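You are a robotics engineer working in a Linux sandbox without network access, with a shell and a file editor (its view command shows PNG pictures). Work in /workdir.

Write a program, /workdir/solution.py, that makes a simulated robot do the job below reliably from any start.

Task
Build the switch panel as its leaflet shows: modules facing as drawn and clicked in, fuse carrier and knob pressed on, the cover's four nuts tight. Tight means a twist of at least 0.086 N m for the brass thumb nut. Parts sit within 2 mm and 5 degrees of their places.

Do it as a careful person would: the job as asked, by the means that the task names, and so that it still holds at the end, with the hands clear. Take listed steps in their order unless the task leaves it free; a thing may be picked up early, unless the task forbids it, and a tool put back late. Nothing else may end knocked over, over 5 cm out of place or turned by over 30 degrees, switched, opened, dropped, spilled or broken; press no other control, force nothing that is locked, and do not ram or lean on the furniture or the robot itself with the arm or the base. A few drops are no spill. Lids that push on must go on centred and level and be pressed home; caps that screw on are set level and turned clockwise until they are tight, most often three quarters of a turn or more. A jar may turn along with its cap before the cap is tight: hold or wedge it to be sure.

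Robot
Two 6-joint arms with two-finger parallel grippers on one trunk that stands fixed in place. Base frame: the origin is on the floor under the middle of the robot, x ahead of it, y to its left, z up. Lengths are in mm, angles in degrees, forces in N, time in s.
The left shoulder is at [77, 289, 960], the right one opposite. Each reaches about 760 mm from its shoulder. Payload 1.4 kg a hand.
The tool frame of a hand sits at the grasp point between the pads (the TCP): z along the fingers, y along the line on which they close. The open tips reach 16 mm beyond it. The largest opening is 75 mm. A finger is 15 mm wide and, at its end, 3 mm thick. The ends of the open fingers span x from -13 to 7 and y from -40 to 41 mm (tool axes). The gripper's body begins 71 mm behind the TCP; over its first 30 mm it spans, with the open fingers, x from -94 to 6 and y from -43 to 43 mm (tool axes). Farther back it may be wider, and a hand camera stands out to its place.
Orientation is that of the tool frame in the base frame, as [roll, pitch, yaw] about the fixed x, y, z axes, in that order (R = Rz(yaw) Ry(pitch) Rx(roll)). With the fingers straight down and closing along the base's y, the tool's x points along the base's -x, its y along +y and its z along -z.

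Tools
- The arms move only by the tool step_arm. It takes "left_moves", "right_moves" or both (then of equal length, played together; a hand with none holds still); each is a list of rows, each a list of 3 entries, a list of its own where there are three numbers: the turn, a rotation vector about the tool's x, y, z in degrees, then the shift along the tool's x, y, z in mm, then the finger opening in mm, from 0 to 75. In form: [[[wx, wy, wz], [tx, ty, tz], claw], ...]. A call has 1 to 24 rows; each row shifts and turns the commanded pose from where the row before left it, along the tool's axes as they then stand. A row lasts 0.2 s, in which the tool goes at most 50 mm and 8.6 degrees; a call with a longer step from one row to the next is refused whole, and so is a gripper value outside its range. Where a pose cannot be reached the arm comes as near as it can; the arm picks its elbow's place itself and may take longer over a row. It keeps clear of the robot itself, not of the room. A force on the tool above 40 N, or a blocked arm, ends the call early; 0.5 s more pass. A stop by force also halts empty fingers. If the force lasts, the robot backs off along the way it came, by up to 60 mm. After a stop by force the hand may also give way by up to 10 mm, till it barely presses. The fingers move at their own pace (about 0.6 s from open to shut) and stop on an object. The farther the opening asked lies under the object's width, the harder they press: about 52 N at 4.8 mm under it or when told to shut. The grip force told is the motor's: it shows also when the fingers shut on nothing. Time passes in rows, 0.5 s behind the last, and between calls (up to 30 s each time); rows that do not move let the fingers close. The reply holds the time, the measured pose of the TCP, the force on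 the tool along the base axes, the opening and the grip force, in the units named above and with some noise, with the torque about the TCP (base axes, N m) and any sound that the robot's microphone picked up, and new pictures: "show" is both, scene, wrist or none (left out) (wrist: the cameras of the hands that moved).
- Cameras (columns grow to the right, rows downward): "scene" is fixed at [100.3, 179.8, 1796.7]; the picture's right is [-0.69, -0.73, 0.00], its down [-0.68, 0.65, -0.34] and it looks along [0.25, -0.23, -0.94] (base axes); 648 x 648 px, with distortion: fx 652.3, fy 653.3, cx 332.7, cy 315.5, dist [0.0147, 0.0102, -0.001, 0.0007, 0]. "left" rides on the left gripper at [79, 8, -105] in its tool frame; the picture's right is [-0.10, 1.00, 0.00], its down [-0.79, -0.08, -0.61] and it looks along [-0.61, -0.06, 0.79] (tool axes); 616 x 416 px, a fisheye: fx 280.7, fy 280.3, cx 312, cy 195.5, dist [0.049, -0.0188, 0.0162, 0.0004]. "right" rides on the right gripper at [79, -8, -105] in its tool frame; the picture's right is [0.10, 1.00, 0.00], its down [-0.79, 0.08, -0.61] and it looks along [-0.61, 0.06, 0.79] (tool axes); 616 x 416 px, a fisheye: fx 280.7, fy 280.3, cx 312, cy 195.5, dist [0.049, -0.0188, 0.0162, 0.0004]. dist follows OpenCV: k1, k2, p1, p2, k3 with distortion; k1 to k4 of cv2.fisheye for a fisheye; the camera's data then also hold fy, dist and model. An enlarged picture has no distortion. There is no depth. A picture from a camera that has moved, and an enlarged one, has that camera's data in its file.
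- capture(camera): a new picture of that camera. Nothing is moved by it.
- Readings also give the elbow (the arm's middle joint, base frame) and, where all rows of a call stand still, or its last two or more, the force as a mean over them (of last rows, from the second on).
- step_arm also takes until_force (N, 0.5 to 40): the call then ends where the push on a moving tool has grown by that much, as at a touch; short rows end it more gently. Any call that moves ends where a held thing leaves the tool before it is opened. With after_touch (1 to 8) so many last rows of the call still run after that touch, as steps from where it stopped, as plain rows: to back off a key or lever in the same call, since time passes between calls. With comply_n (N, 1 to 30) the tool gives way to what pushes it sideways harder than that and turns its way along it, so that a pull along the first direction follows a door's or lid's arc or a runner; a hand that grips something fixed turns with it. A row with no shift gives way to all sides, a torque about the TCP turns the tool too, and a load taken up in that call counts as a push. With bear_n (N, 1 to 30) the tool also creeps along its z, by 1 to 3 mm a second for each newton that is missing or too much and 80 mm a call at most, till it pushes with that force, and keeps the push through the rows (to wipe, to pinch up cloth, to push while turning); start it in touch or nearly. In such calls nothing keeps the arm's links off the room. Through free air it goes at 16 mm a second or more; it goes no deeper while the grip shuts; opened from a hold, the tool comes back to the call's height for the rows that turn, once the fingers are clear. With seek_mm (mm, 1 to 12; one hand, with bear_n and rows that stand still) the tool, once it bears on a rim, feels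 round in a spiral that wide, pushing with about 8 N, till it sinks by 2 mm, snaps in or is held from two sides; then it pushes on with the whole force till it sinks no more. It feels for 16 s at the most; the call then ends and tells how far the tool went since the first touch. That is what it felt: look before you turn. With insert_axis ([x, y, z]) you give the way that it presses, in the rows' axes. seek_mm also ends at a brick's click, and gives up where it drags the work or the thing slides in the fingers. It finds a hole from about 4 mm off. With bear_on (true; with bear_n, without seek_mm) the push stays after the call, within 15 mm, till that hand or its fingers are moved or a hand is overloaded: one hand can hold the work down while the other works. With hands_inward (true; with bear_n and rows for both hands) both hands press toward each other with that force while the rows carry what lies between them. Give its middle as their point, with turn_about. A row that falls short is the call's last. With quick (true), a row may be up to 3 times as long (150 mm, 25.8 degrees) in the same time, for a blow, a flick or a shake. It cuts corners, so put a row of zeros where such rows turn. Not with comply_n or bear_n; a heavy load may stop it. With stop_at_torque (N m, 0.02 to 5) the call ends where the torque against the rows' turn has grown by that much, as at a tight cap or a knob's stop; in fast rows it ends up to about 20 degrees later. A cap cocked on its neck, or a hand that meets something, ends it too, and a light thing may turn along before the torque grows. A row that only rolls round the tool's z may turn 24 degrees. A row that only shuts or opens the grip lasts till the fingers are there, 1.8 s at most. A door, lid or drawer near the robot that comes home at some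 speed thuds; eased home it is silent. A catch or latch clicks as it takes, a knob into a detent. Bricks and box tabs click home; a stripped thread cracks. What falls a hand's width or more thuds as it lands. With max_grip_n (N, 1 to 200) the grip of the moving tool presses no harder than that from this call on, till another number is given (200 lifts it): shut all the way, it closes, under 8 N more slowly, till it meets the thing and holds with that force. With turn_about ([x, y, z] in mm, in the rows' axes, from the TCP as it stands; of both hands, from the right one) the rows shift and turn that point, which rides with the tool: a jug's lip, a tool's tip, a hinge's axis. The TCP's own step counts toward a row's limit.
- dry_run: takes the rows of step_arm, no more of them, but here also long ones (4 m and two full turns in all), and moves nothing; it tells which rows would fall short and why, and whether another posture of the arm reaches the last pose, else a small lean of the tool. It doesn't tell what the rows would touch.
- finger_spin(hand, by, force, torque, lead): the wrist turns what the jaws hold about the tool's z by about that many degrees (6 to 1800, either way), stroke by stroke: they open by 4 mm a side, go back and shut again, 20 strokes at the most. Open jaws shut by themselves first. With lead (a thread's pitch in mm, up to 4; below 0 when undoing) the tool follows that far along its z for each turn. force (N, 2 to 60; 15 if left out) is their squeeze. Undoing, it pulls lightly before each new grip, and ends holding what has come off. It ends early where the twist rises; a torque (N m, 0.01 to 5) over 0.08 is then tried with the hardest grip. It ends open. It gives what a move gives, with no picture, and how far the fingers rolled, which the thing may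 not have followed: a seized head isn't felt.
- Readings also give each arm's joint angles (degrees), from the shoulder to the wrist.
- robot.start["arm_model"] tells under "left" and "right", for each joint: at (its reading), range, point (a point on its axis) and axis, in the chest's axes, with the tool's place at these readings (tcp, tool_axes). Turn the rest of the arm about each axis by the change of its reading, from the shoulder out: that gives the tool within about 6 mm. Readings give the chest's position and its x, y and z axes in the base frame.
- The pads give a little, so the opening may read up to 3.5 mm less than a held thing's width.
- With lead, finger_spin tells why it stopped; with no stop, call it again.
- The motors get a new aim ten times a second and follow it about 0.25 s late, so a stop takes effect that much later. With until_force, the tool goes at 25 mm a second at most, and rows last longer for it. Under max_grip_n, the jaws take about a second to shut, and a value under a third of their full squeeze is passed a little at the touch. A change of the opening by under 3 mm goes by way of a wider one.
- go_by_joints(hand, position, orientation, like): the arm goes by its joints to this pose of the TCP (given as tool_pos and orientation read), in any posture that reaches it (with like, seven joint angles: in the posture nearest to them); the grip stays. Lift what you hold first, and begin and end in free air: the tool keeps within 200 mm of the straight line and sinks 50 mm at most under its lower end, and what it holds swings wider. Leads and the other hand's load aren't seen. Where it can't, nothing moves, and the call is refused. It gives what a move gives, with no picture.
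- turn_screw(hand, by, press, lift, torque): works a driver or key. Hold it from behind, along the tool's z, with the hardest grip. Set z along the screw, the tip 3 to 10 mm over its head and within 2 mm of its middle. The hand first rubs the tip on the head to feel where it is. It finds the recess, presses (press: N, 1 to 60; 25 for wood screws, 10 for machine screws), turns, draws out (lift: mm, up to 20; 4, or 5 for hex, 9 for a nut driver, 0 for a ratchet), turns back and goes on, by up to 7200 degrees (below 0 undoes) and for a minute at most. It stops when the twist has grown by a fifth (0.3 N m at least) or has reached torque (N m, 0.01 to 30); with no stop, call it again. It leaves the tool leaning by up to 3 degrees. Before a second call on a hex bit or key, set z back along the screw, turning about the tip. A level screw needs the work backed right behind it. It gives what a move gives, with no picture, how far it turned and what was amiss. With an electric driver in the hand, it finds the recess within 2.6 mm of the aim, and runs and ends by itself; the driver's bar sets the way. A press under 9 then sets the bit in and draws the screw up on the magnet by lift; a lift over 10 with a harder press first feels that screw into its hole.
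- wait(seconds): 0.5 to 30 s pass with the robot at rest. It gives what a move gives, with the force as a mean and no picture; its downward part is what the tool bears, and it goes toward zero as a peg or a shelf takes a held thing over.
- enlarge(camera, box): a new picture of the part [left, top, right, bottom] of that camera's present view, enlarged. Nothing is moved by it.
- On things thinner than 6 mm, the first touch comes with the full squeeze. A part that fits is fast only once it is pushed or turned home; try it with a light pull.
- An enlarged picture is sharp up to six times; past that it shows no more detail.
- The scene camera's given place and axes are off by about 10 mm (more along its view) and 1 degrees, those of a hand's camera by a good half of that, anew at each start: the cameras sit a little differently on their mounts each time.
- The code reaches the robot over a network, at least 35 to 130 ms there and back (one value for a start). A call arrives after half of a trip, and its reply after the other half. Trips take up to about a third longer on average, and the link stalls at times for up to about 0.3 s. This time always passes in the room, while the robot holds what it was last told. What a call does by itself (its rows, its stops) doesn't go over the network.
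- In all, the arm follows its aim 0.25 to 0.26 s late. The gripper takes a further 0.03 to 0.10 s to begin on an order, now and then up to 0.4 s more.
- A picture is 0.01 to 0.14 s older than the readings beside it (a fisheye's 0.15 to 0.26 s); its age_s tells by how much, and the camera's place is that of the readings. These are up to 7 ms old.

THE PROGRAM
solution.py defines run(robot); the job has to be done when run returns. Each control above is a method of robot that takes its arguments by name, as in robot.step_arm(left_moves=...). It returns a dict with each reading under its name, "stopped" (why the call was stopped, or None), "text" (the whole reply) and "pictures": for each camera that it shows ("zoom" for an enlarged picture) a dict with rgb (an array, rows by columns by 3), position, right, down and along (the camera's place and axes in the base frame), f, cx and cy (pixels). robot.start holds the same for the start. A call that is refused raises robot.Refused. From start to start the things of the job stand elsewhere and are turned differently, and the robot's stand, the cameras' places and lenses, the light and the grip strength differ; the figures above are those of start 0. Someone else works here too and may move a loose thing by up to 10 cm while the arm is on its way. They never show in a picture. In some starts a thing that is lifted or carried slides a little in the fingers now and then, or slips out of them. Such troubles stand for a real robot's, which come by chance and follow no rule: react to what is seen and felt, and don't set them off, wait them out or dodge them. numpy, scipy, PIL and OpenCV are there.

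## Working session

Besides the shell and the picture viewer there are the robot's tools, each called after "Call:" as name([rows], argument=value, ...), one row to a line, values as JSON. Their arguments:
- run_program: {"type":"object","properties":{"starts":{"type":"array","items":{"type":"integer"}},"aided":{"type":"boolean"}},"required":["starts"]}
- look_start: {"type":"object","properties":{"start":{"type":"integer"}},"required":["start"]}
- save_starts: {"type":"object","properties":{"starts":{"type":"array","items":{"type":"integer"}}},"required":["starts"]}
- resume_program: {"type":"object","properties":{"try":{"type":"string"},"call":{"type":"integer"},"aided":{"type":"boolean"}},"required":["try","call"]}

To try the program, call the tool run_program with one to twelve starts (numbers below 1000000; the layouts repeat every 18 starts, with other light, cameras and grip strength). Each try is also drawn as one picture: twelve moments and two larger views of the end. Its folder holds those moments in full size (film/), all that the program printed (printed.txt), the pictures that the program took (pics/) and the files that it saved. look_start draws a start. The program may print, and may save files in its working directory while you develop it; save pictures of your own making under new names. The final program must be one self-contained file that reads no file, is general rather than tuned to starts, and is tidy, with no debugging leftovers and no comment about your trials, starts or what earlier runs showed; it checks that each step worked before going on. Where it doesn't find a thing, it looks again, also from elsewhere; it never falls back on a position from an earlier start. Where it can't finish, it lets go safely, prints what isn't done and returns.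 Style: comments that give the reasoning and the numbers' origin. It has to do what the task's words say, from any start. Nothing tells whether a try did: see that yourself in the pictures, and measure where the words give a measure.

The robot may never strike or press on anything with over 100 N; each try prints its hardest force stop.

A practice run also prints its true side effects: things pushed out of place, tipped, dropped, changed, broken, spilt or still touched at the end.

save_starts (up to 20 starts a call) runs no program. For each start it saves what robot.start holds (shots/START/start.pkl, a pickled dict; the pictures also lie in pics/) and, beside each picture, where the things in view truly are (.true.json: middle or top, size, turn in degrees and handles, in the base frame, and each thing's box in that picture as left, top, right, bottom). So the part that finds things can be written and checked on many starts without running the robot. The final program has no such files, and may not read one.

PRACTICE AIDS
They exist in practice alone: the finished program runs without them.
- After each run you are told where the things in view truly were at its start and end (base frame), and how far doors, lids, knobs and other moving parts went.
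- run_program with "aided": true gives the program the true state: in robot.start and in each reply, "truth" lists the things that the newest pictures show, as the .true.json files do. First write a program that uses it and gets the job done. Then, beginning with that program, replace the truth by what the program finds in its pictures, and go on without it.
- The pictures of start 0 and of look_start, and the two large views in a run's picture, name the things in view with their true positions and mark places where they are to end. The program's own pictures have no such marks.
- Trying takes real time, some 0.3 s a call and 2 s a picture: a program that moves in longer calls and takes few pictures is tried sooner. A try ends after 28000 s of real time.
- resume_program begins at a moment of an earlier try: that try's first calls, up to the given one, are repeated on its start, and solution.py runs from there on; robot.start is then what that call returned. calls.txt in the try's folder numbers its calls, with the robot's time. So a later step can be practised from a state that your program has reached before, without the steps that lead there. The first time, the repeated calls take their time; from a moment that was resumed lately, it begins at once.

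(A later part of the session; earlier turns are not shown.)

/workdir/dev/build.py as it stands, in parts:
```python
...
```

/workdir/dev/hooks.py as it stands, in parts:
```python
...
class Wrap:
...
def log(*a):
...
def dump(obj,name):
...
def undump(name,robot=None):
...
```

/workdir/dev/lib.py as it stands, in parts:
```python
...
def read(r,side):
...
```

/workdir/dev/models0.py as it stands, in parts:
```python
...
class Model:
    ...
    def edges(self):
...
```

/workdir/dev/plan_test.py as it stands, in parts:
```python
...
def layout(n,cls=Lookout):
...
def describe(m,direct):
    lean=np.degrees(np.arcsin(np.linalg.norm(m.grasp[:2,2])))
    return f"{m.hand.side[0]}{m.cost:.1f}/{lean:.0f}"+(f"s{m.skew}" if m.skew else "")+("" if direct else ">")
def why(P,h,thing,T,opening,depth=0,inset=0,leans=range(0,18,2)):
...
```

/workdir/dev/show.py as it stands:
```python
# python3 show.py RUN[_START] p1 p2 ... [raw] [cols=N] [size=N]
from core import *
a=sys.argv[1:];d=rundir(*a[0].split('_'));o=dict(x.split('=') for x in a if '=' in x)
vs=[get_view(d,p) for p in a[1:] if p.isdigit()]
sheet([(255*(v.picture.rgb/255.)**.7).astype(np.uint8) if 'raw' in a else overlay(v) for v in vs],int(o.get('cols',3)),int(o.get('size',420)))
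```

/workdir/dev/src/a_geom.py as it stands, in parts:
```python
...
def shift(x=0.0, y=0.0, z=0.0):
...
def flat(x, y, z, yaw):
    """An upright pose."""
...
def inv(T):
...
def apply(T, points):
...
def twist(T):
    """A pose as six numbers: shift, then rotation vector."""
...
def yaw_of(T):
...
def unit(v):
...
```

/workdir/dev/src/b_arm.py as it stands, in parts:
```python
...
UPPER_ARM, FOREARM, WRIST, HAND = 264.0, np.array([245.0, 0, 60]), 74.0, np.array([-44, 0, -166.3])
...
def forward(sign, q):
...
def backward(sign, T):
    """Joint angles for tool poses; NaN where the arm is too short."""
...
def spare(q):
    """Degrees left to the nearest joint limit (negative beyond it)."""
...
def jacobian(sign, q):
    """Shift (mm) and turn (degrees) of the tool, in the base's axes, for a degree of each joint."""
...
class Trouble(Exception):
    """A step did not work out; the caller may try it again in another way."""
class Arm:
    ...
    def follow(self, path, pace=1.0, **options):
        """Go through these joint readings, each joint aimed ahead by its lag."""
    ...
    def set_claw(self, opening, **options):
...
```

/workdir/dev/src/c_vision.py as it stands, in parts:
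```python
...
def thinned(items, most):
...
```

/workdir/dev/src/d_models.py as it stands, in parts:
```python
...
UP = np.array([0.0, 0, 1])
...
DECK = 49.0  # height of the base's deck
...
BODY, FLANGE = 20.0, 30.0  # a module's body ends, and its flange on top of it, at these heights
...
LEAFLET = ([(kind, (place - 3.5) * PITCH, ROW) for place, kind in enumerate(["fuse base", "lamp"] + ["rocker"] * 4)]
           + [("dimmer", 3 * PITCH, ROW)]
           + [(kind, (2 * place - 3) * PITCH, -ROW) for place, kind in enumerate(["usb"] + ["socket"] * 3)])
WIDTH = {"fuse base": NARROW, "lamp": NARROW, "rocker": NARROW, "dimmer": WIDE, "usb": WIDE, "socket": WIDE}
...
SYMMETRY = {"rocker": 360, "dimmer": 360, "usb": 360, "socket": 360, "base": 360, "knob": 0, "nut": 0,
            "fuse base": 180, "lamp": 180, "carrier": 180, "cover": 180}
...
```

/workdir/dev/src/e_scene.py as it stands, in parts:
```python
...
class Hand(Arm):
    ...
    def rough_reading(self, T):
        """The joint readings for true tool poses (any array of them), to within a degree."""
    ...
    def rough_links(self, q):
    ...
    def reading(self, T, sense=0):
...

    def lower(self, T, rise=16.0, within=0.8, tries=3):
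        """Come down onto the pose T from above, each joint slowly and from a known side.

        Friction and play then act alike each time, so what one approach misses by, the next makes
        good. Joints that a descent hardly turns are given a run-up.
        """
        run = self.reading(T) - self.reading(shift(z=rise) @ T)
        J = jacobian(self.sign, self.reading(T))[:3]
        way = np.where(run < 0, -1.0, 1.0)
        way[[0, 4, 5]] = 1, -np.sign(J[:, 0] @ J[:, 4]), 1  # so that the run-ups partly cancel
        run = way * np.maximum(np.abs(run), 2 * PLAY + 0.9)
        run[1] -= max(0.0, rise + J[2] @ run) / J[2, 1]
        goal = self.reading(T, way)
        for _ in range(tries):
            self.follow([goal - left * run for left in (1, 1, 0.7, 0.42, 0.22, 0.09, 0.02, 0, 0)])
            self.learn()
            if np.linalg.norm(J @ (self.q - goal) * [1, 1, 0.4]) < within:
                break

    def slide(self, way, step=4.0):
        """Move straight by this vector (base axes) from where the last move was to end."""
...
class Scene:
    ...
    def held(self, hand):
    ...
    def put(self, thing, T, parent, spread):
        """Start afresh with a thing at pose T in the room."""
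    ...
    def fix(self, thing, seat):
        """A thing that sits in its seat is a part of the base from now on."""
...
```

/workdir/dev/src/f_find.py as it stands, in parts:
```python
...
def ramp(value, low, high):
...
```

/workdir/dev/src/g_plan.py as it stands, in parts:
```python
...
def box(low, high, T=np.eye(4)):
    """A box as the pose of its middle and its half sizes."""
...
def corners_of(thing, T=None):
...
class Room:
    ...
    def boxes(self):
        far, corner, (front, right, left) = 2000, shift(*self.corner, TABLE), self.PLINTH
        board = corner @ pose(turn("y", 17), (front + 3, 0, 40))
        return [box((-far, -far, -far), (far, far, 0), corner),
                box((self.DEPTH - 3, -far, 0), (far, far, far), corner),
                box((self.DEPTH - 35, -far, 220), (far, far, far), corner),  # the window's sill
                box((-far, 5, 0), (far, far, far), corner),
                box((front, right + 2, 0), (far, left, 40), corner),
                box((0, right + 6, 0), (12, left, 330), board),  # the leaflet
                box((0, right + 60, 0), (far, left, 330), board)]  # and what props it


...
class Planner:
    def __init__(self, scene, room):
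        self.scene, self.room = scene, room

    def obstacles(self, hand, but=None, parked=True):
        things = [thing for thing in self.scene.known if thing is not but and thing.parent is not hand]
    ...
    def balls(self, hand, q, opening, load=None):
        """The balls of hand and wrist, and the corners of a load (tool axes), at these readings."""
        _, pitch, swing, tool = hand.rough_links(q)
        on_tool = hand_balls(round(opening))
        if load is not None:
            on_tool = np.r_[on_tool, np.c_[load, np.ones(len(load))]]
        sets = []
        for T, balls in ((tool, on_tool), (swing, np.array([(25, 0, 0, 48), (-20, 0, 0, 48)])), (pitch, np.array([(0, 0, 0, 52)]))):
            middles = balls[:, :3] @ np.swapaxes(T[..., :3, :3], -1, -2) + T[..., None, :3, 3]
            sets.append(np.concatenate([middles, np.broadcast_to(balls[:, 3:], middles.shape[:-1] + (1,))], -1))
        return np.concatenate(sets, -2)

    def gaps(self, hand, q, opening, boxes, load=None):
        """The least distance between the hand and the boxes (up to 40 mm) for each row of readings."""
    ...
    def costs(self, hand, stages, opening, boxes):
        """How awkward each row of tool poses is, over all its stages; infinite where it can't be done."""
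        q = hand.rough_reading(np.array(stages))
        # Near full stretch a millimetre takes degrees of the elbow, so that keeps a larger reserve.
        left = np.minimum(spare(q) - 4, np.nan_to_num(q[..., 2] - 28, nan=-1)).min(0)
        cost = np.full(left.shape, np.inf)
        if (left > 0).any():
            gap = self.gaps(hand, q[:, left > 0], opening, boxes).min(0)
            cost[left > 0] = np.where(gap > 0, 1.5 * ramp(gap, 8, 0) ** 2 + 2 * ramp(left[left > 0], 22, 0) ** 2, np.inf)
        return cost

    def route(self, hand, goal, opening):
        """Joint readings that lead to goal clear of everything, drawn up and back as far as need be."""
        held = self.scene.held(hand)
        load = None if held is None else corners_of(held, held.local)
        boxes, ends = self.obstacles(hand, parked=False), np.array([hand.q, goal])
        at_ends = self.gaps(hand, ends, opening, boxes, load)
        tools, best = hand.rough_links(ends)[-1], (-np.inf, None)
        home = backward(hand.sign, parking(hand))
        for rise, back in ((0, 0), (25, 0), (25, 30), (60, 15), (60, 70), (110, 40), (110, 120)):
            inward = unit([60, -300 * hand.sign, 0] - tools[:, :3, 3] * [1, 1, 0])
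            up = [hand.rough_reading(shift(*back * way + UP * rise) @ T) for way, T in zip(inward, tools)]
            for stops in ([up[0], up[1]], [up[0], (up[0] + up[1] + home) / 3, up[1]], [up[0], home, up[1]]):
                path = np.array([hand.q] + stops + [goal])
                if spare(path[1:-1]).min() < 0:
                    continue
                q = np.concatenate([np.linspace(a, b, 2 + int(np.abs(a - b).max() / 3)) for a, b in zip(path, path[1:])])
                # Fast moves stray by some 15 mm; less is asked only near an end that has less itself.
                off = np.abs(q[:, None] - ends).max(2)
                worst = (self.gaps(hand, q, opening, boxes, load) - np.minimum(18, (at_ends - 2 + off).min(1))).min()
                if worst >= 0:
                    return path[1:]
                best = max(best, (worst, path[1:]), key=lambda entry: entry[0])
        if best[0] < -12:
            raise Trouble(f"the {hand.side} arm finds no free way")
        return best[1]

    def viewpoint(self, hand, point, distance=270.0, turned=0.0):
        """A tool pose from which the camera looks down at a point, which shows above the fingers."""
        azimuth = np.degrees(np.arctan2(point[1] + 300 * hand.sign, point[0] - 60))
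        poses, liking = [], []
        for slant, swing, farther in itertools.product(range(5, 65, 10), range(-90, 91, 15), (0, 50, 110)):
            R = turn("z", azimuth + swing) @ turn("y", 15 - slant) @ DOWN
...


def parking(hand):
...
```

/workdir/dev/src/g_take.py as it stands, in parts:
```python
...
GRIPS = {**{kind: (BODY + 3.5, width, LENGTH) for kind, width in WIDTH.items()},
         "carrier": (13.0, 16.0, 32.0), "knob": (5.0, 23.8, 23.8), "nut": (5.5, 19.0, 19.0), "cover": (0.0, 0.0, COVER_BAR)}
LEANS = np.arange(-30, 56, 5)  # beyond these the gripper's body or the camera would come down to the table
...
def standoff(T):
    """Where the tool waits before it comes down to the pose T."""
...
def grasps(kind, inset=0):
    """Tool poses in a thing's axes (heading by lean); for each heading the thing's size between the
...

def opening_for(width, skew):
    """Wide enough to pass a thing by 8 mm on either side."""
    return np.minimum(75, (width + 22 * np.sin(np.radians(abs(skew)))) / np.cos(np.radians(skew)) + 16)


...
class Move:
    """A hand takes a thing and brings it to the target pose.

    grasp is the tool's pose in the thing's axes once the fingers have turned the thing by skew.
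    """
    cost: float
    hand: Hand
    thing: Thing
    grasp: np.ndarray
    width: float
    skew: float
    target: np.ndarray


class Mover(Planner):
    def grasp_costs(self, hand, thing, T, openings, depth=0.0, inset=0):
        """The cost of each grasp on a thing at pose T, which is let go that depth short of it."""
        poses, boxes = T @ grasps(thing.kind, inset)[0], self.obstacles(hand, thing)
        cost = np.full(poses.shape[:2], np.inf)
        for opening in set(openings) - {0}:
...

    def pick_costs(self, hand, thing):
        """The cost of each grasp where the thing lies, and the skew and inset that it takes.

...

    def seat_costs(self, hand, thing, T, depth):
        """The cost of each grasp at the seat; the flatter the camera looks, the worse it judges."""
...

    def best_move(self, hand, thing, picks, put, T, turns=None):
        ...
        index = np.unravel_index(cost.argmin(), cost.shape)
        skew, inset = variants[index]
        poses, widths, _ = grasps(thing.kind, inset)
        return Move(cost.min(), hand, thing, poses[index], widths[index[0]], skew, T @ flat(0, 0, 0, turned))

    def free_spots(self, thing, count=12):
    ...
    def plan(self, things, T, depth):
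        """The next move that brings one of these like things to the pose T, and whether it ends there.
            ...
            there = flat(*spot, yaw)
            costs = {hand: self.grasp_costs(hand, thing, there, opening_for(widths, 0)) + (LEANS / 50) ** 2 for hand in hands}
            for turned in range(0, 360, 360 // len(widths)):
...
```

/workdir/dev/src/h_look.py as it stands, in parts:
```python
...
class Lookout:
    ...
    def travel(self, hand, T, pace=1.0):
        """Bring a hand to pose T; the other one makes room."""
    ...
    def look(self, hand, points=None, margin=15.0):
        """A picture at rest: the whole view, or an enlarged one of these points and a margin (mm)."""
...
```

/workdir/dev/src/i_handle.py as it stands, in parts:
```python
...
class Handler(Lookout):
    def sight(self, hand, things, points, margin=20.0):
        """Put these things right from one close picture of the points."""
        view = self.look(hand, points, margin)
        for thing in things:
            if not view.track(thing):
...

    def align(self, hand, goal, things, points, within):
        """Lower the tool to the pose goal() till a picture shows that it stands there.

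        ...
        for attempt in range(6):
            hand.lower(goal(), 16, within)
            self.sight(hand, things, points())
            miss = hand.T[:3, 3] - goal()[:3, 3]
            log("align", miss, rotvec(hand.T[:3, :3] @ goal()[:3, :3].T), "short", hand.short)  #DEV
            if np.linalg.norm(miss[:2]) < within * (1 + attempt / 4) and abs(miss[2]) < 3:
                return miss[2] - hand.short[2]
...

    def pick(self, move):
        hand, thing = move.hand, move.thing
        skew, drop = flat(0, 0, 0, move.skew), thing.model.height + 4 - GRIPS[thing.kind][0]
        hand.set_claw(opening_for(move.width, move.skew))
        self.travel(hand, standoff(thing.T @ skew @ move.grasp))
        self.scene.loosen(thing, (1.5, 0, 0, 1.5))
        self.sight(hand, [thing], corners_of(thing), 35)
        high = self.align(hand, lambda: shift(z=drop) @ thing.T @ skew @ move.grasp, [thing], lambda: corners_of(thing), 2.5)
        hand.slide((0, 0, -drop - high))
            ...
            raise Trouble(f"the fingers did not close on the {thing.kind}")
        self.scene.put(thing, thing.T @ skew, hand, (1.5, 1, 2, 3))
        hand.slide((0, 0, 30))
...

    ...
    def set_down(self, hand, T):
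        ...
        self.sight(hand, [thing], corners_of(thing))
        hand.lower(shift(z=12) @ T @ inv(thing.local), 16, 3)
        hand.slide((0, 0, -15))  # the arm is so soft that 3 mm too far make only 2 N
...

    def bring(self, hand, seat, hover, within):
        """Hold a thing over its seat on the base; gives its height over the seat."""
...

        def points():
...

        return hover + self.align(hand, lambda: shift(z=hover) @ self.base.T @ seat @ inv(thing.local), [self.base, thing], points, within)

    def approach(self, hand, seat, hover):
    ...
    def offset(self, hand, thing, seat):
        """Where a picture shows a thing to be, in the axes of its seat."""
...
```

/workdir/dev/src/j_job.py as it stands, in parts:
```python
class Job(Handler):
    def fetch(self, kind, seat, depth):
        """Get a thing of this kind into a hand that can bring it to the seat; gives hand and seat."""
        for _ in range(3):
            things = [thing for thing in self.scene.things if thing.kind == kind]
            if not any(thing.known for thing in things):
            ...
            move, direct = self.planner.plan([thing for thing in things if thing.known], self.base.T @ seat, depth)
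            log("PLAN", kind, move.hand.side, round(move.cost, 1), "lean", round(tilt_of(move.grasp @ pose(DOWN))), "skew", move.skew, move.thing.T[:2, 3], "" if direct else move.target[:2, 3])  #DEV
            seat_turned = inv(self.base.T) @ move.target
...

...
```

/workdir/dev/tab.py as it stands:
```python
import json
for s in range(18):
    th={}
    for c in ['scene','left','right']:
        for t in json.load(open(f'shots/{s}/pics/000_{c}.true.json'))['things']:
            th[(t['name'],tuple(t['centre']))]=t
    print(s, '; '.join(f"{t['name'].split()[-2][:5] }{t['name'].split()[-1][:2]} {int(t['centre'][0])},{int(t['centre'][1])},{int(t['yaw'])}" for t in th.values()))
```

View /workdir/dev/v/a.png

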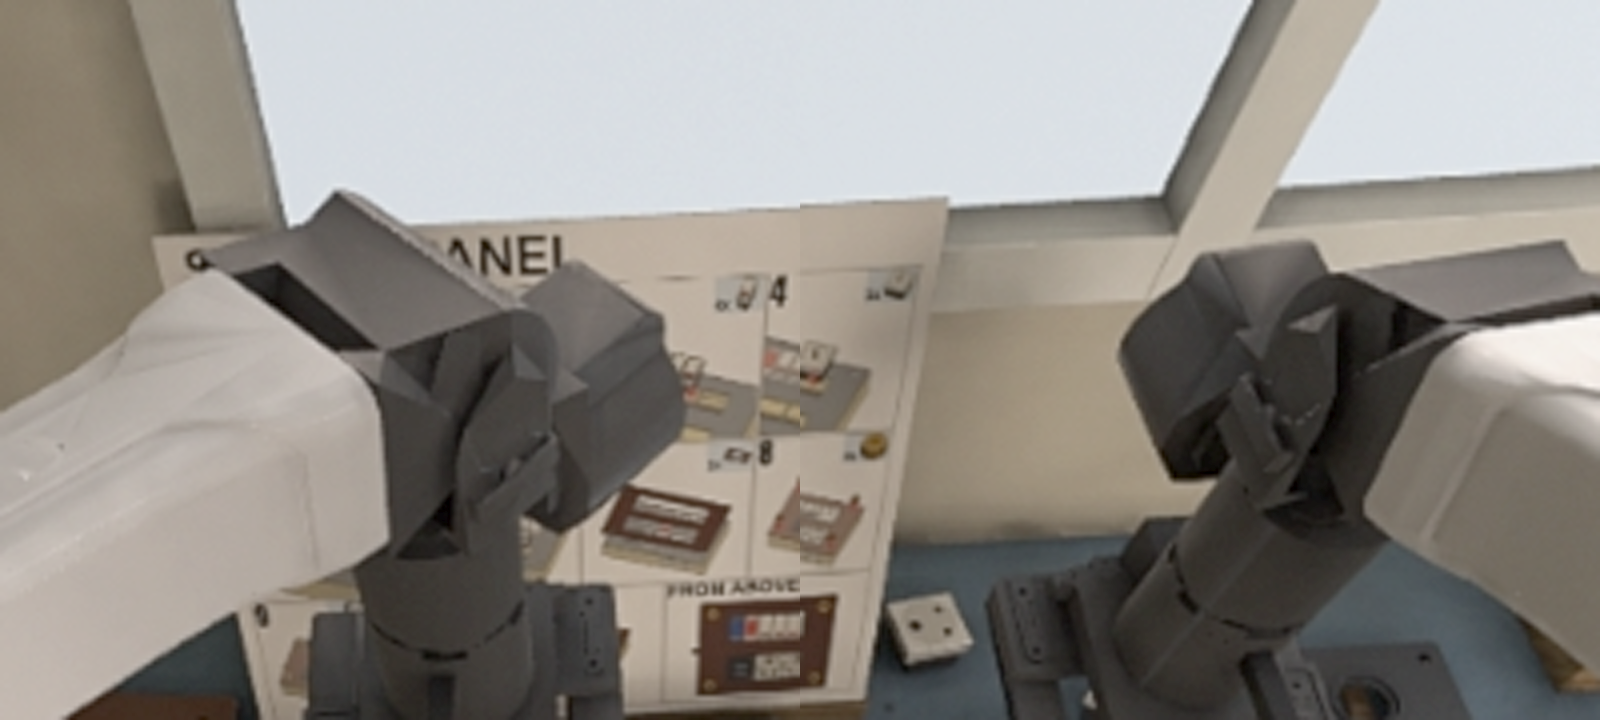

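```bash
cd /workdir/dev; python3 - <<'E'
import re
p='src/g_plan.py';s=open(p).read()
s=s.replace("""box((self.DEPTH - 35, -far, 220), (far, far, far), corner),  # the window's sill""","""box((self.DEPTH - 52, -far, 215), (far, far, far), corner),  # the window's frame""")
s=s.replace("""        for T, balls in ((tool, on_tool), (swing, np.array([(25, 0, 0, 48), (-20, 0, 0, 48)])), (pitch, np.array([(0, 0, 0, 52)]))):
""","""        # The motor of the wrist's swing stands out ahead of the hand.
        for T, balls in ((tool, on_tool), (pitch, np.array([(0, 0, 0, 52), (-15, 0, -WRIST, 48), (48, 0, -WRIST, 40)]))):
""").replace("_, pitch, swing, tool = hand.rough_links(q)","_, pitch, _, tool = hand.rough_links(q)")
open(p,'w').write(s)
E
(python3 plan_test.py 0 1 2 3 4 5 6 7 8 > /tmp/pa.txt &  python3 plan_test.py 9 10 11 12 13 14 15 16 17 > /tmp/pb.txt; wait); cat /tmp/pa.txt /tmp/pb.txt
```

```text
0 fu:r4.1/40 la:r0.5/10 ro:r0.6/15 ro:r0.9/20 ro:r1.9/20 ro:r0.1/10>l0.2/10 di:r0.1/10>l0.1/5 us:r1.6/25 so:r1.7/25 so:r3.4/35 so:r0.1/0>l0.6/15 co:l1.7/15 kn:r2.3/30 ca:r2.5/50>r0.4/10 13
1 fu:r2.0/50>l0.2/5 la:l0.3/10 ro:r0.0/0>l0.4/10 ro:r3.5/30 ro:r0.0/0>l0.6/10 ro:NONE[ 385. -715.] di:r0.0/0>l0.8/15 us:r0.0/0>l0.2/0 so:r0.9/20 so:r0.6/15 so:r2.0/5s15 co:l0.6/5 kn:r0.8/15 ca:r0.5/25>l0.3/10 18
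2 fu:r2.9/55>l0.4/0 la:r1.3/20 ro:r0.9/20 ro:r0.6/15 ro:r2.1/10 ro:r1.7/45>r0.4/10 di:r1.2/10 us:r1.4/25 so:r0.3/10 so:r0.1/5 so:r0.1/5 co:l0.8/10 kn:r0.5/10 ca:r3.2/50>l1.0/10 11
3 fu:r3.4/40 la:r2.8/35 ro:r2.8/30 ro:r4.8/30s15 ro:r0.5/25>r2.5/25 ro:r3.1/55>r2.1/25 di:r3.2/30 us:r1.3/20 so:r0.7/15 so:r0.5/15 so:r0.6/15 co:l3.4/25 kn:r1.6/25 ca:r2.0/50>l1.3/20 11
4 fu:r4.0/55s-15>l1.1/20 la:r0.1/10>l1.4/25 ro:r0.0/0>l1.9/25 ro:r4.5/40 ro:r0.5/25>l3.1/30 ro:r5.1/55s15>r3.6/30 di:r0.0/5>r2.6/25 us:r3.7/50s-15>l0.4/10 so:r2.0/30 so:r1.3/25 so:r2.4/50>r0.6/15 co:l5.3/30 kn:r1.7/25 ca:r0.1/10>l1.6/20 22
5 fu:r0.1/5 la:r0.1/0 ro:r0.1/0 ro:r0.7/5 ro:r1.1/5 ro:r0.7/30>r0.2/5 di:r0.2/10 us:r0.2/10 so:r0.4/5 so:r1.0/15 so:r5.5/55s30>r0.6/15 co:l0.8/10 kn:r0.4/5 ca:r3.3/35 8
6 fu:r2.2/30 la:r1.9/25 ro:r1.8/25 ro:r1.7/25 ro:r1.7/45>r1.5/25 ro:r2.7/55>r1.6/15 di:r1.1/15 us:r0.7/15 so:r0.5/10 so:r0.4/10 so:r1.3/0 co:l2.6/20 kn:r0.8/15 ca:r2.7/30 8
7 fu:r0.5/25>l1.3/25 la:r0.3/20>l1.4/25 ro:r4.7/40 ro:r0.2/15>l3.0/30 ro:r4.9/35s15 ro:r3.3/50s-15>r3.2/30 di:r0.0/5>r2.3/25 us:l0.5/10 so:r1.5/25 so:r2.7/20s15 so:r1.6/45>r0.9/20 co:l5.7/30 kn:r1.7/25 ca:r1.3/40>l1.8/25 17
8 fu:r3.5/30s15>l1.2/20 la:r0.1/10>l1.4/25 ro:l3.1/35 ro:r4.8/40 ro:r1.0/10>l3.1/30 ro:r0.3/20>l3.6/35 di:r2.9/30 us:r0.1/10>l0.4/10 so:l0.7/15 so:r1.1/20 so:r1.0/20 co:l5.5/30 kn:r2.7/50>r2.0/25 ca:r3.4/55>l1.6/20 25
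9 fu:r1.3/25 la:r0.6/15 ro:r0.5/15 ro:r0.4/10 ro:r0.4/10 ro:r1.3/40>r0.2/10 di:r1.1/5 us:r0.2/10 so:r0.1/5 so:r0.3/10 so:r3.3/30s-30>r0.0/0 co:l0.8/10 kn:r0.4/5 ca:r0.5/20>r0.9/20 11
10 fu:r1.3/40>l0.5/15 la:r3.9/40 ro:r3.6/35 ro:r3.7/40 ro:r3.1/35 ro:r2.0/50>l2.4/25 di:r1.9/20 us:r2.0/30 so:r2.3/20 so:r1.9/15 so:r2.1/5 co:l2.0/15 kn:r3.2/50>r1.2/20 ca:r0.0/0>l1.6/25 15
11 fu:r2.6/35 la:r2.7/25 ro:r1.8/25 ro:r1.9/20 ro:r3.2/35 ro:r5.1/40 di:r0.8/15 us:r0.9/20 so:r0.5/15 so:r0.5/15 so:r0.6/5 co:l0.9/10 kn:r0.8/15 ca:r2.9/35 6
12 fu:r4.1/40 la:l2.8/25 ro:r3.0/30 ro:r2.9/30 ro:r0.3/10>r2.1/30 ro:r3.7/55s-15>r2.0/20 di:r1.8/15 us:r0.0/0>l0.5/15 so:l0.3/10 so:r0.5/15 so:r2.9/10s30 co:l1.7/15 kn:r1.4/20 ca:r0.0/0>l1.4/25 13
13 fu:r2.0/50>l0.1/5 la:r0.8/15 ro:r0.6/15 ro:r0.7/10 ro:r1.8/25 ro:r3.6/35 di:r0.2/5 us:r0.3/10 so:l0.3/10 so:r0.1/5 so:r0.1/0 co:l0.6/5 kn:r0.4/5 ca:r1.0/20 8
14 fu:r0.1/10>l0.1/5 la:r0.5/25>l0.1/5 ro:r0.0/0>l0.3/5 ro:r0.0/0>l0.3/10 ro:r0.5/25>l0.5/10 ro:r1.7/45>l1.0/10 di:r3.2/30 us:l1.7/25 so:l1.5/25 so:r1.2/20 so:r0.7/15 co:l1.4/15 kn:r2.2/30 ca:r1.3/40>l0.1/5 17
15 fu:r1.0/35>l0.9/20 la:r1.0/35>l1.1/20 ro:r4.5/40 ro:r1.0/35>l2.3/20 ro:r1.0/35>l2.9/30 ro:r2.4/55>r3.1/30 di:r3.3/25 us:r2.7/35 so:l1.3/15 so:r0.9/20 so:r0.5/15 co:l3.9/25 kn:r2.4/30 ca:r0.1/10>l1.9/25 13
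16 fu:r2.0/30 la:r1.4/25 ro:r1.2/20 ro:r1.0/20 ro:r0.8/15 ro:r0.7/15 di:r0.5/10 us:l1.1/15 so:r0.3/10 so:r0.3/5 so:r0.7/0 co:l1.2/10 kn:r2.0/25 ca:r2.4/30 5
17 fu:r2.3/30 la:l2.8/35 ro:r2.8/20s15 ro:r3.4/20s-15 ro:r1.7/45>r0.7/15 ro:r3.9/55>r0.5/15 di:r0.4/10 us:r3.2/15 so:r0.7/15 so:r1.9/5s-15 so:l3.1/10 co:l0.3/0 kn:r4.1/40 ca:r2.3/30 12
```

```bash
cd /workdir/dev; cat > t.py <<'E'
from plan_test import *
job=layout(1);sc=job.scene;P=job.planner
t=[t for t in sc.known if t.kind=='rocker' and t.T[0,3]>630][0]
for o in sc.known:
    if o is not t and o.kind in('rocker','fuse base','lamp'): o.known=False
h=sc.hands[0]
for skew in (0,-30,30):
  for inset in (0,8):
    print('skew',skew,inset);why(P,h,t,t.T@flat(0,0,0,skew),opening_for(grasps('rocker')[1],skew),0,inset,range(8,18,1))
E
python3 t.py | grep -v -E "far far far|(j[0-9] [0-9]+:){6}"; python3 show.py 19_19 150 raw cols=1 size=350; python3 - <<'E'
import cv2,numpy as np
im=cv2.imread('/workdir/runs/019_start19/pics/000_scene.png');a=cv2.imread('/workdir/dev/v/a.png');im=(255*(im/255.)**.7).astype(np.uint8)
cv2.imwrite('/workdir/dev/v/a.png',np.hstack([im,cv2.resize(a,(648*a.shape[1]//a.shape[0],648))]))
E
```

```text
skew 0 0
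r heading -180 10:far 15:far 20:far 25:far 30:far 35:far 40:far 45:far 50:far 55:far
r heading -90 10:far 15:far 20:far 25:far 30:far 35:far 40:far 45:far 50:far 55:far
r heading 0 10:far 15:far 20:far 25:far 30:-21@2.0 35:-9@5.0 40:-9@5.1 45:-9@5.0 50:-9@5.2 55:-12@27.0
r heading 90 10:far 15:far 20:far 25:far 30:far 35:far 40:far 45:far 50:far 55:far
skew 0 8
r heading -180 10:far 15:far 20:far 25:far 30:far 35:far 40:far 45:far 50:far 55:far
r heading -90 10:far 15:far 20:far 25:far 30:far 35:far 40:far 45:far 50:far 55:far
r heading 0 10:far 15:far 20:far 25:-31@2.0 30:-13@2.0 35:-9@5.2 40:-9@5.0 45:-9@5.1 50:-9@5.0 55:-9@5.0
r heading 90 10:far 15:far 20:far 25:far 30:far 35:far 40:far 45:far 50:far 55:far
skew -30 0
r heading 150 10:far 15:far 20:far 25:far 30:far 35:far 40:far 45:far 50:far 55:far
r heading 240 10:far 15:far 20:far 25:far 30:far 35:far 40:far 45:far 50:far 55:far
r heading 330 10:far 15:far 20:far 25:far 30:far 35:-45@5.1 40:-46@5.0 45:-42@5.0 50:-41@5.0 55:-35@5.0
r heading 420 10:far 15:far 20:far 25:far 30:far 35:-43@2.0 40:-34@2.0 45:-26@2.0 50:-18@2.0 55:-10@2.1
skew -30 8
r heading 150 10:far 15:far 20:far 25:far 30:far 35:far 40:far 45:far 50:far 55:far
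r heading 240 10:far 15:far 20:far 25:far 30:far 35:far 40:far 45:far 50:far 55:far
r heading 330 10:far 15:far 20:far 25:far 30:-38@5.1 35:-41@5.1 40:-40@5.0 45:-42@5.0 50:-35@5.0 55:-28@5.0
r heading 420 10:far 15:far 20:far 25:far 30:far 35:-39@2.0 40:-30@2.1 45:-22@2.1 50:-14@2.0 55:-6@2.1
skew 30 0
r heading -150 10:far 15:far 20:far 25:far 30:far 35:far 40:far 45:far 50:far 55:far
r heading -60 10:far 15:far 20:far 25:far 30:far 35:far 40:far 45:far 50:far 55:far
r heading 30 10:far 15:far 20:far 25:far 30:-29@2.0 35:-14@2.0 40:-7@2.1 45:-6@2.1 50:-2@27.0 55:-8@5.1
r heading 120 10:far 15:far 20:far 25:far 30:far 35:far 40:far 45:far 50:far 55:far
skew 30 8
r heading -150 10:far 15:far 20:far 25:far 30:far 35:far 40:far 45:far 50:far 55:far
r heading -60 10:far 15:far 20:far 25:far 30:far 35:far 40:far 45:far 50:far 55:far
r heading 30 10:far 15:far 20:far 25:-37@2.0 30:-22@2.1 35:-7@2.0 40:-7@2.1 45:-0@5.1 50:-8@5.1 55:-4@5.1
r heading 120 10:far 15:far 20:far 25:far 30:far 35:far 40:far 45:far 50:far 55:far
```

View /workdir/dev/v/a.png

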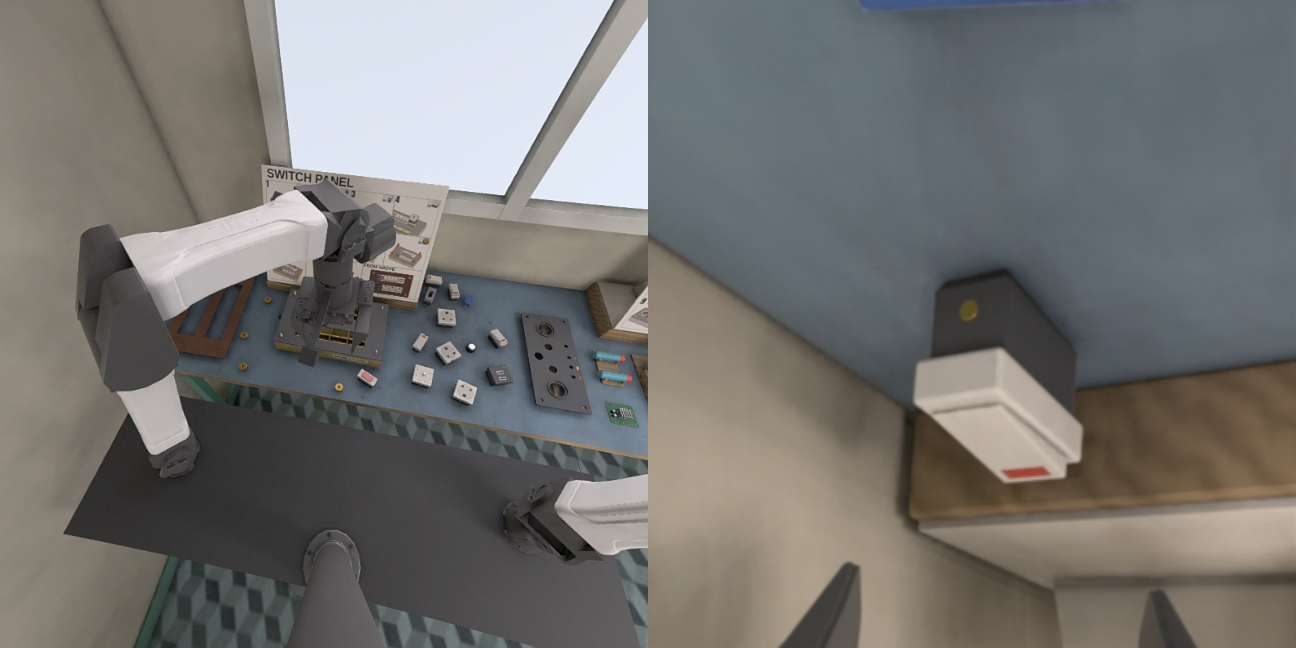

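```bash
cd /workdir/dev; python3 - <<'E'
p='src/g_plan.py';s=open(p).read()
s=s.replace("""        self.scene, self.room = scene, room
""","""        self.scene, self.room = scene, room
        self.mishaps = []  # tool poses at which an arm was held back
""")
s=s.replace("""            gap = self.gaps(hand, q[:, left > 0], opening, boxes).min(0)
            cost[left > 0] = np.where(gap > 0, 1.5 * ramp(gap, 8, 0) ** 2 + 2 * ramp(left[left > 0], 22, 0) ** 2, np.inf)
        return cost
""","""            gap = self.gaps(hand, q[:, left > 0], opening, boxes).min(0)
            # As a last resort the margins in the balls and boxes are used up.
            tight = 1.5 * ramp(gap, 8, 0) ** 2 + np.where(gap > 0, 0, np.where(gap > -4, 8 - 2 * gap, np.inf))
            cost[left > 0] = tight + 2 * ramp(left[left > 0], 22, 0) ** 2
        for T in self.mishaps:
            apart = np.asarray(stages[0]) - T
            cost += 6 * np.exp(-(apart[..., :3, :3] ** 2).sum((-1, -2)) / 0.1 - (apart[..., :3, 3] ** 2).sum(-1) / 100 ** 2)
        return cost
""")
s=s.replace("""        load = None if held is None else corners_of(held, held.local)
""","""        load = None if held is None else np.r_[corners_of(held, held.local), apply(held.local, thinned(held.model.edges["point"], 90))]
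""")
open(p,'w').write(s)
E
cat > t.py <<'E'
from plan_test import *
for n in range(18):
    job=layout(n);sc=job.scene;P=job.planner
    for k,x,y in LEAFLET: sc.fix(next(t for t in sc.things if t.kind==k),shift(x,y,DECK-BODY))
    m,_=P.plan([sc.cover],sc.base.T@shift(z=DECK),16);h=m.hand
    T=shift(z=30)@sc.cover.T@m.grasp;h.q=h.rough_reading(T);sc.put(sc.cover,shift(z=30)@sc.cover.T,h,(1,1,1,1))
    goal=h.rough_reading(shift(z=37)@m.target@m.grasp)
    load=np.r_[corners_of(sc.cover,sc.cover.local),apply(sc.cover.local,thinned(sc.cover.model.edges['point'],90))]
    try:
        path=np.r_[[h.q],P.route(h,goal,27)];q=np.concatenate([np.linspace(a,b,12) for a,b in zip(path,path[1:])])
        g=P.gaps(h,q,27,P.obstacles(h,parked=False),load)
        print(n,describe(m,1),'base',sc.base.T[:2,3].round(),'q',h.q.round(),goal.round(),'gap',g[[0,-1]].round(),g.min().round(),len(path),'top',forward(h.sign,q)[:,2,3].max().round())
    except Trouble as e: print(n,e)
E
python3 t.py; python3 plan_test.py 1
```

```text
0 l2.6/10 base [477.  45.] q [-10.  43.  87.  40.  88.  -9.] [ 33.  55.  53.  66.  82. -58.] gap [23. 17.] 17.0 5 top 930.0
1 l1.6/5 base [431.  82.] q [-17.  41.  91.  44.  89. -16.] [ 34.  43.  77.  58.  86. -57.] gap [26. 19.] 18.0 5 top 955.0
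2 the left arm finds no free way
3 l4.4/25 base [505.  -3.] q [-3. 42. 90. 23. 89. -2.] [ 31.  58.  49.  58.  70. -51.] gap [ 3. 20.] 1.0 5 top 917.0
4 the left arm finds no free way
5 the left arm finds no free way
6 l3.6/20 base [474. -25.] q [-3. 36. 99. 24. 89. -3.] [ 36.  59.  47.  62.  74. -52.] gap [15. 20.] 13.0 5 top 963.0
7 l6.5/30 base [530.  17.] q [-8. 56. 66. 28. 85. -8.] [ 26.  63.  41.  62.  63. -61.] gap [20. 20.] 10.0 4 top 953.0
8 l6.4/30 base [532.  33.] q [-8. 42. 92. 16. 86. -6.] [ 24.  62.  43.  63.  62. -64.] gap [24. 20.] 20.0 5 top 959.0
9 l1.8/5 base [383. -13.] q [ -2.  31. 107.  37.  89.  -7.] [ 46.  49.  66.  62.  87. -40.] gap [11. 19.] 10.0 5 top 958.0
10 l3.0/15 base [488.  35.] q [-7. 46. 81. 38. 88. -9.] [ 31.  56.  52.  64.  77. -58.] gap [ 4. 19.] -2.0 5 top 905.0
11 l1.9/5 base [427.  33.] q [ -9.  44.  86.  46.  89. -13.] [ 39.  49.  65.  62.  86. -47.] gap [13. 19.] 9.0 5 top 958.0
12 the left arm finds no free way
13 l1.6/5 base [379.  10.] q [ -9.  38.  96.  41.  89. -11.] [ 45.  44.  75.  58.  87. -44.] gap [18. 19.] 11.0 5 top 955.0
14 the left arm finds no free way
15 l4.8/25 base [520.  30.] q [-9. 41. 91. 23. 86. -9.] [ 27.  60.  45.  63.  68. -61.] gap [20. 19.] 17.0 5 top 961.0
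16 l2.2/10 base [433.   0.] q [-3. 42. 89. 39. 89. -3.] [ 40.  52.  60.  62.  82. -52.] gap [23. 20.] 19.0 5 top 919.0
17 l1.4/0 base [370.  80.] q [-16.  37.  99.  44.  90. -15.] [ 40.  35.  90.  55.  90. -50.] gap [-1. 19.] -3.0 5 top 952.0
1 fu:r2.0/50>l0.2/5 la:l0.3/10 ro:r0.0/0>l0.4/10 ro:r3.5/30 ro:r0.0/0>l0.6/10 ro:NONE[ 385. -715.] di:r0.0/0>l0.8/15 us:r0.0/0>l0.2/0 so:r0.9/20 so:r0.6/15 so:r2.0/5s15 co:l0.6/5 kn:r0.8/15 ca:r0.5/25>l0.3/10 18
```

```bash
cd /workdir/dev; python3 - <<'E'
p='src/g_plan.py';s=open(p).read()
a=s.index("        tools, best = hand.rough_links(ends)[-1]");b=s.index("    def viewpoint")
s=s[:a]+'''
        def slack(stops):
            path = np.r_[ends[:1], stops, ends[1:]]
            if spare(stops).min() < 0:
                return -np.inf
            q = np.concatenate([np.linspace(a, b, 2 + int(np.abs(a - b).max() / 3)) for a, b in zip(path, path[1:])])
            # Fast moves stray by some 15 mm; less is asked only near an end that has less itself.
            asked = np.minimum(18, (at_ends - 2 + np.abs(q[:, None] - ends).max(2)).min(1))
            return -np.linalg.norm(np.minimum(self.gaps(hand, q, opening, boxes, load) - asked, 0), 4)

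        tools, home = hand.rough_links(ends)[-1], backward(hand.sign, parking(hand))
        inward, best = unit([60, -300 * hand.sign, 0] - tools[:, :3, 3] * [1, 1, 0]), (-np.inf, np.array([home]))
        for rise, back in ((0, 0), (25, 0), (25, 30), (60, 15), (60, 70), (110, 40), (110, 120)):
            first, last = (hand.rough_reading(shift(*back * way + UP * rise) @ T) for way, T in zip(inward, tools))
            for share in (0, 1 / 3, 1):
                stops = np.array([first, (1 - share) * (first + last) / 2 + share * home, last])
                best = max(best, (slack(stops), stops), key=lambda entry: entry[0])
                if best[0] == 0:
                    return np.r_[stops, ends[1:]]
        # A large load in a tight place: the best of those ways is bent at random till it is free.
        chance = np.random.default_rng(0)
        for _ in range(500):
            stops = best[1] + chance.normal(0, 5, best[1].shape) * (chance.random(best[1].shape) < 0.3)
            best = max(best, (slack(stops), stops), key=lambda entry: entry[0])
            if best[0] > -2:
                break
        if best[0] < -15:
            raise Trouble(f"the {hand.side} arm finds no free way")
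        return np.r_[best[1], ends[1:]]

'''+s[b:]
open(p,'w').write(s)

p='src/g_take.py';s=open(p).read()
s=s.replace('''def opening_for(width, skew):
    """Wide enough to pass a thing by 8 mm on either side."""
    return np.minimum(75, (width + 22 * np.sin(np.radians(abs(skew)))) / np.cos(np.radians(skew)) + 16)
''','''def opening_for(width, skew=0, aside=0):
    """Wide enough to pass a thing by 8 mm on either side."""
    return np.minimum(75, (width + 22 * np.sin(np.radians(abs(skew)))) / np.cos(np.radians(skew)) + 16 + 2 * abs(aside))
''')
s=s.replace('''    grasp is the tool's pose in the thing's axes once the fingers have turned the thing by skew.
    """
    cost: float
    hand: Hand
    thing: Thing
    grasp: np.ndarray
    width: float
    skew: float
    target: np.ndarray
''','''    The tool's pose in the thing's axes is reach while the fingers are open, and grasp once they have
    shut and so pushed the thing straight.
    """
    cost: float
    hand: Hand
    thing: Thing
    reach: np.ndarray
    opening: float
    grasp: np.ndarray
    width: float
    target: np.ndarray
''')
s=s.replace('''    def grasp_costs(self, hand, thing, T, openings, depth=0.0, inset=0):
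        """The cost of each grasp on a thing at pose T, which is let go that depth short of it."""
        poses, boxes = T @ grasps(thing.kind, inset)[0], self.obstacles(hand, thing)
''','''    def grasp_costs(self, hand, thing, T, openings, depth=0.0, inset=0, aside=0):
        """The cost of each grasp on a thing at pose T, which is let go that depth short of it."""
        poses, boxes = T @ grasps(thing.kind, inset)[0] @ shift(y=aside), self.obstacles(hand, thing)
''')
a=s.index('        """The cost of each grasp where the thing lies');b=s.index("    def seat_costs")
s=s[:a]+'''        """The cost of each grasp where the thing lies, and the variant (skew, inset, aside) that it takes.

        Next to a wall or at the end of the reach, the fingers may come askew, short of the middle, or
        with the thing nearer to one of them.
        """
        _, widths, lengths = grasps(thing.kind)
        costs, variants = [], []
        for aside, skew, inset in itertools.product((0, -7, 7), (0, -15, 15, -30, 30), (0, 8)):
            if (costs and thing.kind not in (*WIDTH, "carrier")) or (aside and np.min(costs) < 5):
                break
            on_face = (inset + widths / 2 * np.tan(np.radians(abs(skew))) + 4.5 <= lengths / 2) | (not costs)
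            openings = opening_for(widths, skew, aside) * on_face
            costs.append(self.grasp_costs(hand, thing, thing.T @ flat(0, 0, 0, skew), openings, 0, inset, aside)
                         + abs(skew) / 12 + inset / 8 + abs(aside) / 4 + (LEANS / 50) ** 2)
            variants.append((skew, inset, aside))
        return np.min(costs, 0), np.array(variants)[np.argmin(costs, 0)]

'''+s[b:]
s=s.replace('''        skew, inset = variants[index]
        poses, widths, _ = grasps(thing.kind, inset)
        return Move(cost.min(), hand, thing, poses[index], widths[index[0]], skew, T @ flat(0, 0, 0, turned))
''','''        skew, inset, aside = variants[index]
        poses, widths, _ = grasps(thing.kind, inset)
        grasp, width = poses[index], widths[index[0]]
        return Move(cost.min(), hand, thing, flat(0, 0, 0, skew) @ grasp @ shift(y=aside), opening_for(width, skew, aside),
                    grasp, width, T @ flat(0, 0, 0, turned))
''').replace("opening_for(widths, 0))","opening_for(widths))")
open(p,'w').write(s)
p='plan_test.py';s=open(p).read()
s=s.replace('''(f"s{m.skew}" if m.skew else "")''','''("s" if np.abs(m.reach-m.grasp).max()>.01 else "")''')
open(p,'w').write(s)
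E
sed -i 's/    try:$/    t0=time.time()\n    try:/; s/.max().round())$/.max().round(),round(time.time()-t0,1))/' t.py; python3 t.py | sed -E 's/ q \[.*\] gap/ gap/' & python3 plan_test.py 1; wait
```

```text
0 l2.6/10 base [477.  45.] gap [23. 17.] 17.0 5 top 930.0 0.3
1 l1.6/5 base [431.  82.] gap [26. 19.] 18.0 5 top 955.0 0.4
2 l1.8/10 base [370.  49.] gap [ 3. 20.] 3.0 5 top 963.0 1.0
3 l4.4/25 base [505.  -3.] gap [ 3. 20.] 3.0 5 top 959.0 0.9
4 l6.2/30 base [529.  28.] gap [ 7. 20.] 7.0 5 top 941.0 1.4
5 l1.9/10 base [399. -12.] gap [ 3. 17.] 3.0 5 top 990.0 0.8
6 l3.6/20 base [474. -25.] gap [15. 20.] 15.0 5 top 960.0 0.9
7 l6.5/30 base [530.  17.] gap [20. 20.] 20.0 5 top 971.0 0.9
8 l6.4/30 base [532.  33.] gap [24. 20.] 20.0 5 top 959.0 0.4
9 l1.8/5 base [383. -13.] gap [11. 19.] 11.0 5 top 924.0 1.1
10 l3.0/15 base [488.  35.] gap [ 4. 19.] 4.0 5 top 937.0 1.2
11 l1.9/5 base [427.  33.] gap [13. 19.] 13.0 5 top 989.0 1.0
12 l2.6/10 base [470.  30.] gap [ 1. 19.] 1.0 5 top 976.0 0.9
13 l1.6/5 base [379.  10.] gap [18. 19.] 18.0 5 top 998.0 0.7
14 l2.4/15 base [448. 136.] gap [23. 19.] 18.0 5 top 941.0 1.2
15 l4.8/25 base [520.  30.] gap [20. 19.] 17.0 5 top 961.0 0.4
16 l2.2/10 base [433.   0.] gap [23. 20.] 19.0 5 top 919.0 0.3
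17 l1.4/0 base [370.  80.] gap [-1. 19.] -1.0 5 top 949.0 0.8
1 fu:r2.0/50>l0.2/5 la:l0.3/10 ro:r0.0/0>l0.4/10 ro:r3.5/30 ro:r0.0/0>l0.6/10 ro:r9.0/55s>r1.3/25 di:r0.0/0>l0.8/15 us:r0.0/0>l0.2/0 so:r0.9/20 so:r0.6/15 so:r2.0/5s co:l0.6/5 kn:r0.8/15 ca:r0.5/25>l0.3/10 34
```

```bash
cd /workdir/dev; python3 - <<'E'
p='src/e_scene.py';s=open(p).read()
s=s.replace("def lower(self, T, rise=16.0, within=0.8, tries=3):","def lower(self, T, within, lever=0.0, rise=16.0):")
s=s.replace("""        good. Joints that a descent hardly turns are given a run-up.
""","""        good. Joints that a descent hardly turns are given a run-up. It is near enough when no point
        up to lever from the tool is off by more than within.
""")
s=s.replace("J = jacobian(self.sign, self.reading(T))[:3]","J = jacobian(self.sign, self.reading(T))")
s=s.replace("way[[0, 4, 5]] = 1, -np.sign(J[:, 0] @ J[:, 4]), 1","way[[0, 4, 5]] = 1, -np.sign(J[:3, 0] @ J[:3, 4]), 1")
s=s.replace("for _ in range(tries):\n            self.follow([goal","for _ in range(3):\n            self.follow([goal")
s=s.replace("np.linalg.norm(J @ (self.q - goal) * [1, 1, 0.4]) < within","np.linalg.norm(J @ (self.q - goal) * [1, 1, 0.4, 0, 0, np.radians(lever)]) < within")
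open(p,'w').write(s)

p='src/i_handle.py';s=open(p).read()
s=s.replace('''    def sight(self, hand, things, points, margin=20.0):
        """Put these things right from one close picture of the points."""
        view = self.look(hand, points, margin)
''','''    def sight(self, hand, things, points, margin=20.0):
        """Put these things right from one close picture of the points."""
        view = self.look(hand, None if np.ptp(points, axis=0).max() > 200 else points, margin)
''')
s=s.replace("def align(self, hand, goal, things, points, within):","def align(self, hand, goal, things, points, within, lever=0.0):")
s=s.replace("hand.lower(goal(), 16, within)","hand.lower(goal(), within, lever)")
s=s.replace("""            miss = hand.T[:3, 3] - goal()[:3, 3]
""","""            miss, swing = hand.T[:3, 3] - goal()[:3, 3], np.radians(yaw_of(hand.T @ inv(goal())))
""")
s=s.replace("np.linalg.norm(miss[:2]) < within * (1 + attempt / 4)","np.linalg.norm([*miss[:2], lever * swing]) < within * (1 + attempt / 4)")
s=s.replace("""        skew, drop = flat(0, 0, 0, move.skew), thing.model.height + 4 - GRIPS[thing.kind][0]
        hand.set_claw(opening_for(move.width, move.skew))
        self.travel(hand, standoff(thing.T @ skew @ move.grasp))
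""","""        drop = thing.model.height + 4 - GRIPS[thing.kind][0]
        hand.set_claw(move.opening)
        self.travel(hand, standoff(thing.T @ move.reach))
""").replace("shift(z=drop) @ thing.T @ skew @ move.grasp","shift(z=drop) @ thing.T @ move.reach").replace("thing.T @ skew, hand,","thing.T @ move.reach @ inv(move.grasp), hand,")
s=s.replace("hand.lower(shift(z=12) @ T @ inv(thing.local), 16, 3)","hand.lower(shift(z=12) @ T @ inv(thing.local), 3)")
s=s.replace("[self.base, thing], points, within)\n","[self.base, thing], points, within, thing.model.radius * 0.8 * bool(SYMMETRY[thing.kind]))\n")
open(p,'w').write(s)
p='src/j_job.py';s=open(p).read()
s=s.replace('''"skew", move.skew,''','''"odd", twist(inv(move.grasp) @ move.reach).round(),''')
open(p,'w').write(s)
E
cat > tests/c1.py <<'E'
def resume(robot,name):
    os.mkdir('views');job=undump(name,Wrap(robot));job.planner.mishaps=[];return job
def run(robot):
    job=resume(robot,'../019_start19/job_808.pkl');sc=job.scene
    hand,seat=job.fetch('cover',shift(z=DECK),16);log('seat',twist(seat))
    job.approach(hand,seat,19)
    for k in range(6):
        high=job.bring(hand,seat,16,0.6)
        job.offset(hand,sc.cover,seat)
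        hand.slide((0,0,7-high))
        job.offset(hand,sc.cover,seat)
        hand.slide((0,0,10))
    dump(job,f'job_{Wrap.calls}.pkl')
E
python3 build.py c1; ls ../runs/019_start19/*.pkl; tail -3 ../runs/019_start19/calls.txt
```

```text
c1 1816 lines
../runs/019_start19/job_282.pkl
../runs/019_start19/job_339.pkl
../runs/019_start19/job_403.pkl
../runs/019_start19/job_447.pkl
../runs/019_start19/job_512.pkl
../runs/019_start19/job_539.pkl
../runs/019_start19/job_634.pkl
../runs/019_start19/job_680.pkl
../runs/019_start19/job_723.pkl
../runs/019_start19/job_766.pkl
../runs/019_start19/job_808.pkl
806 1182.3 s step_arm
807 1183.3 s wait
808 1183.4 s enlarge
```

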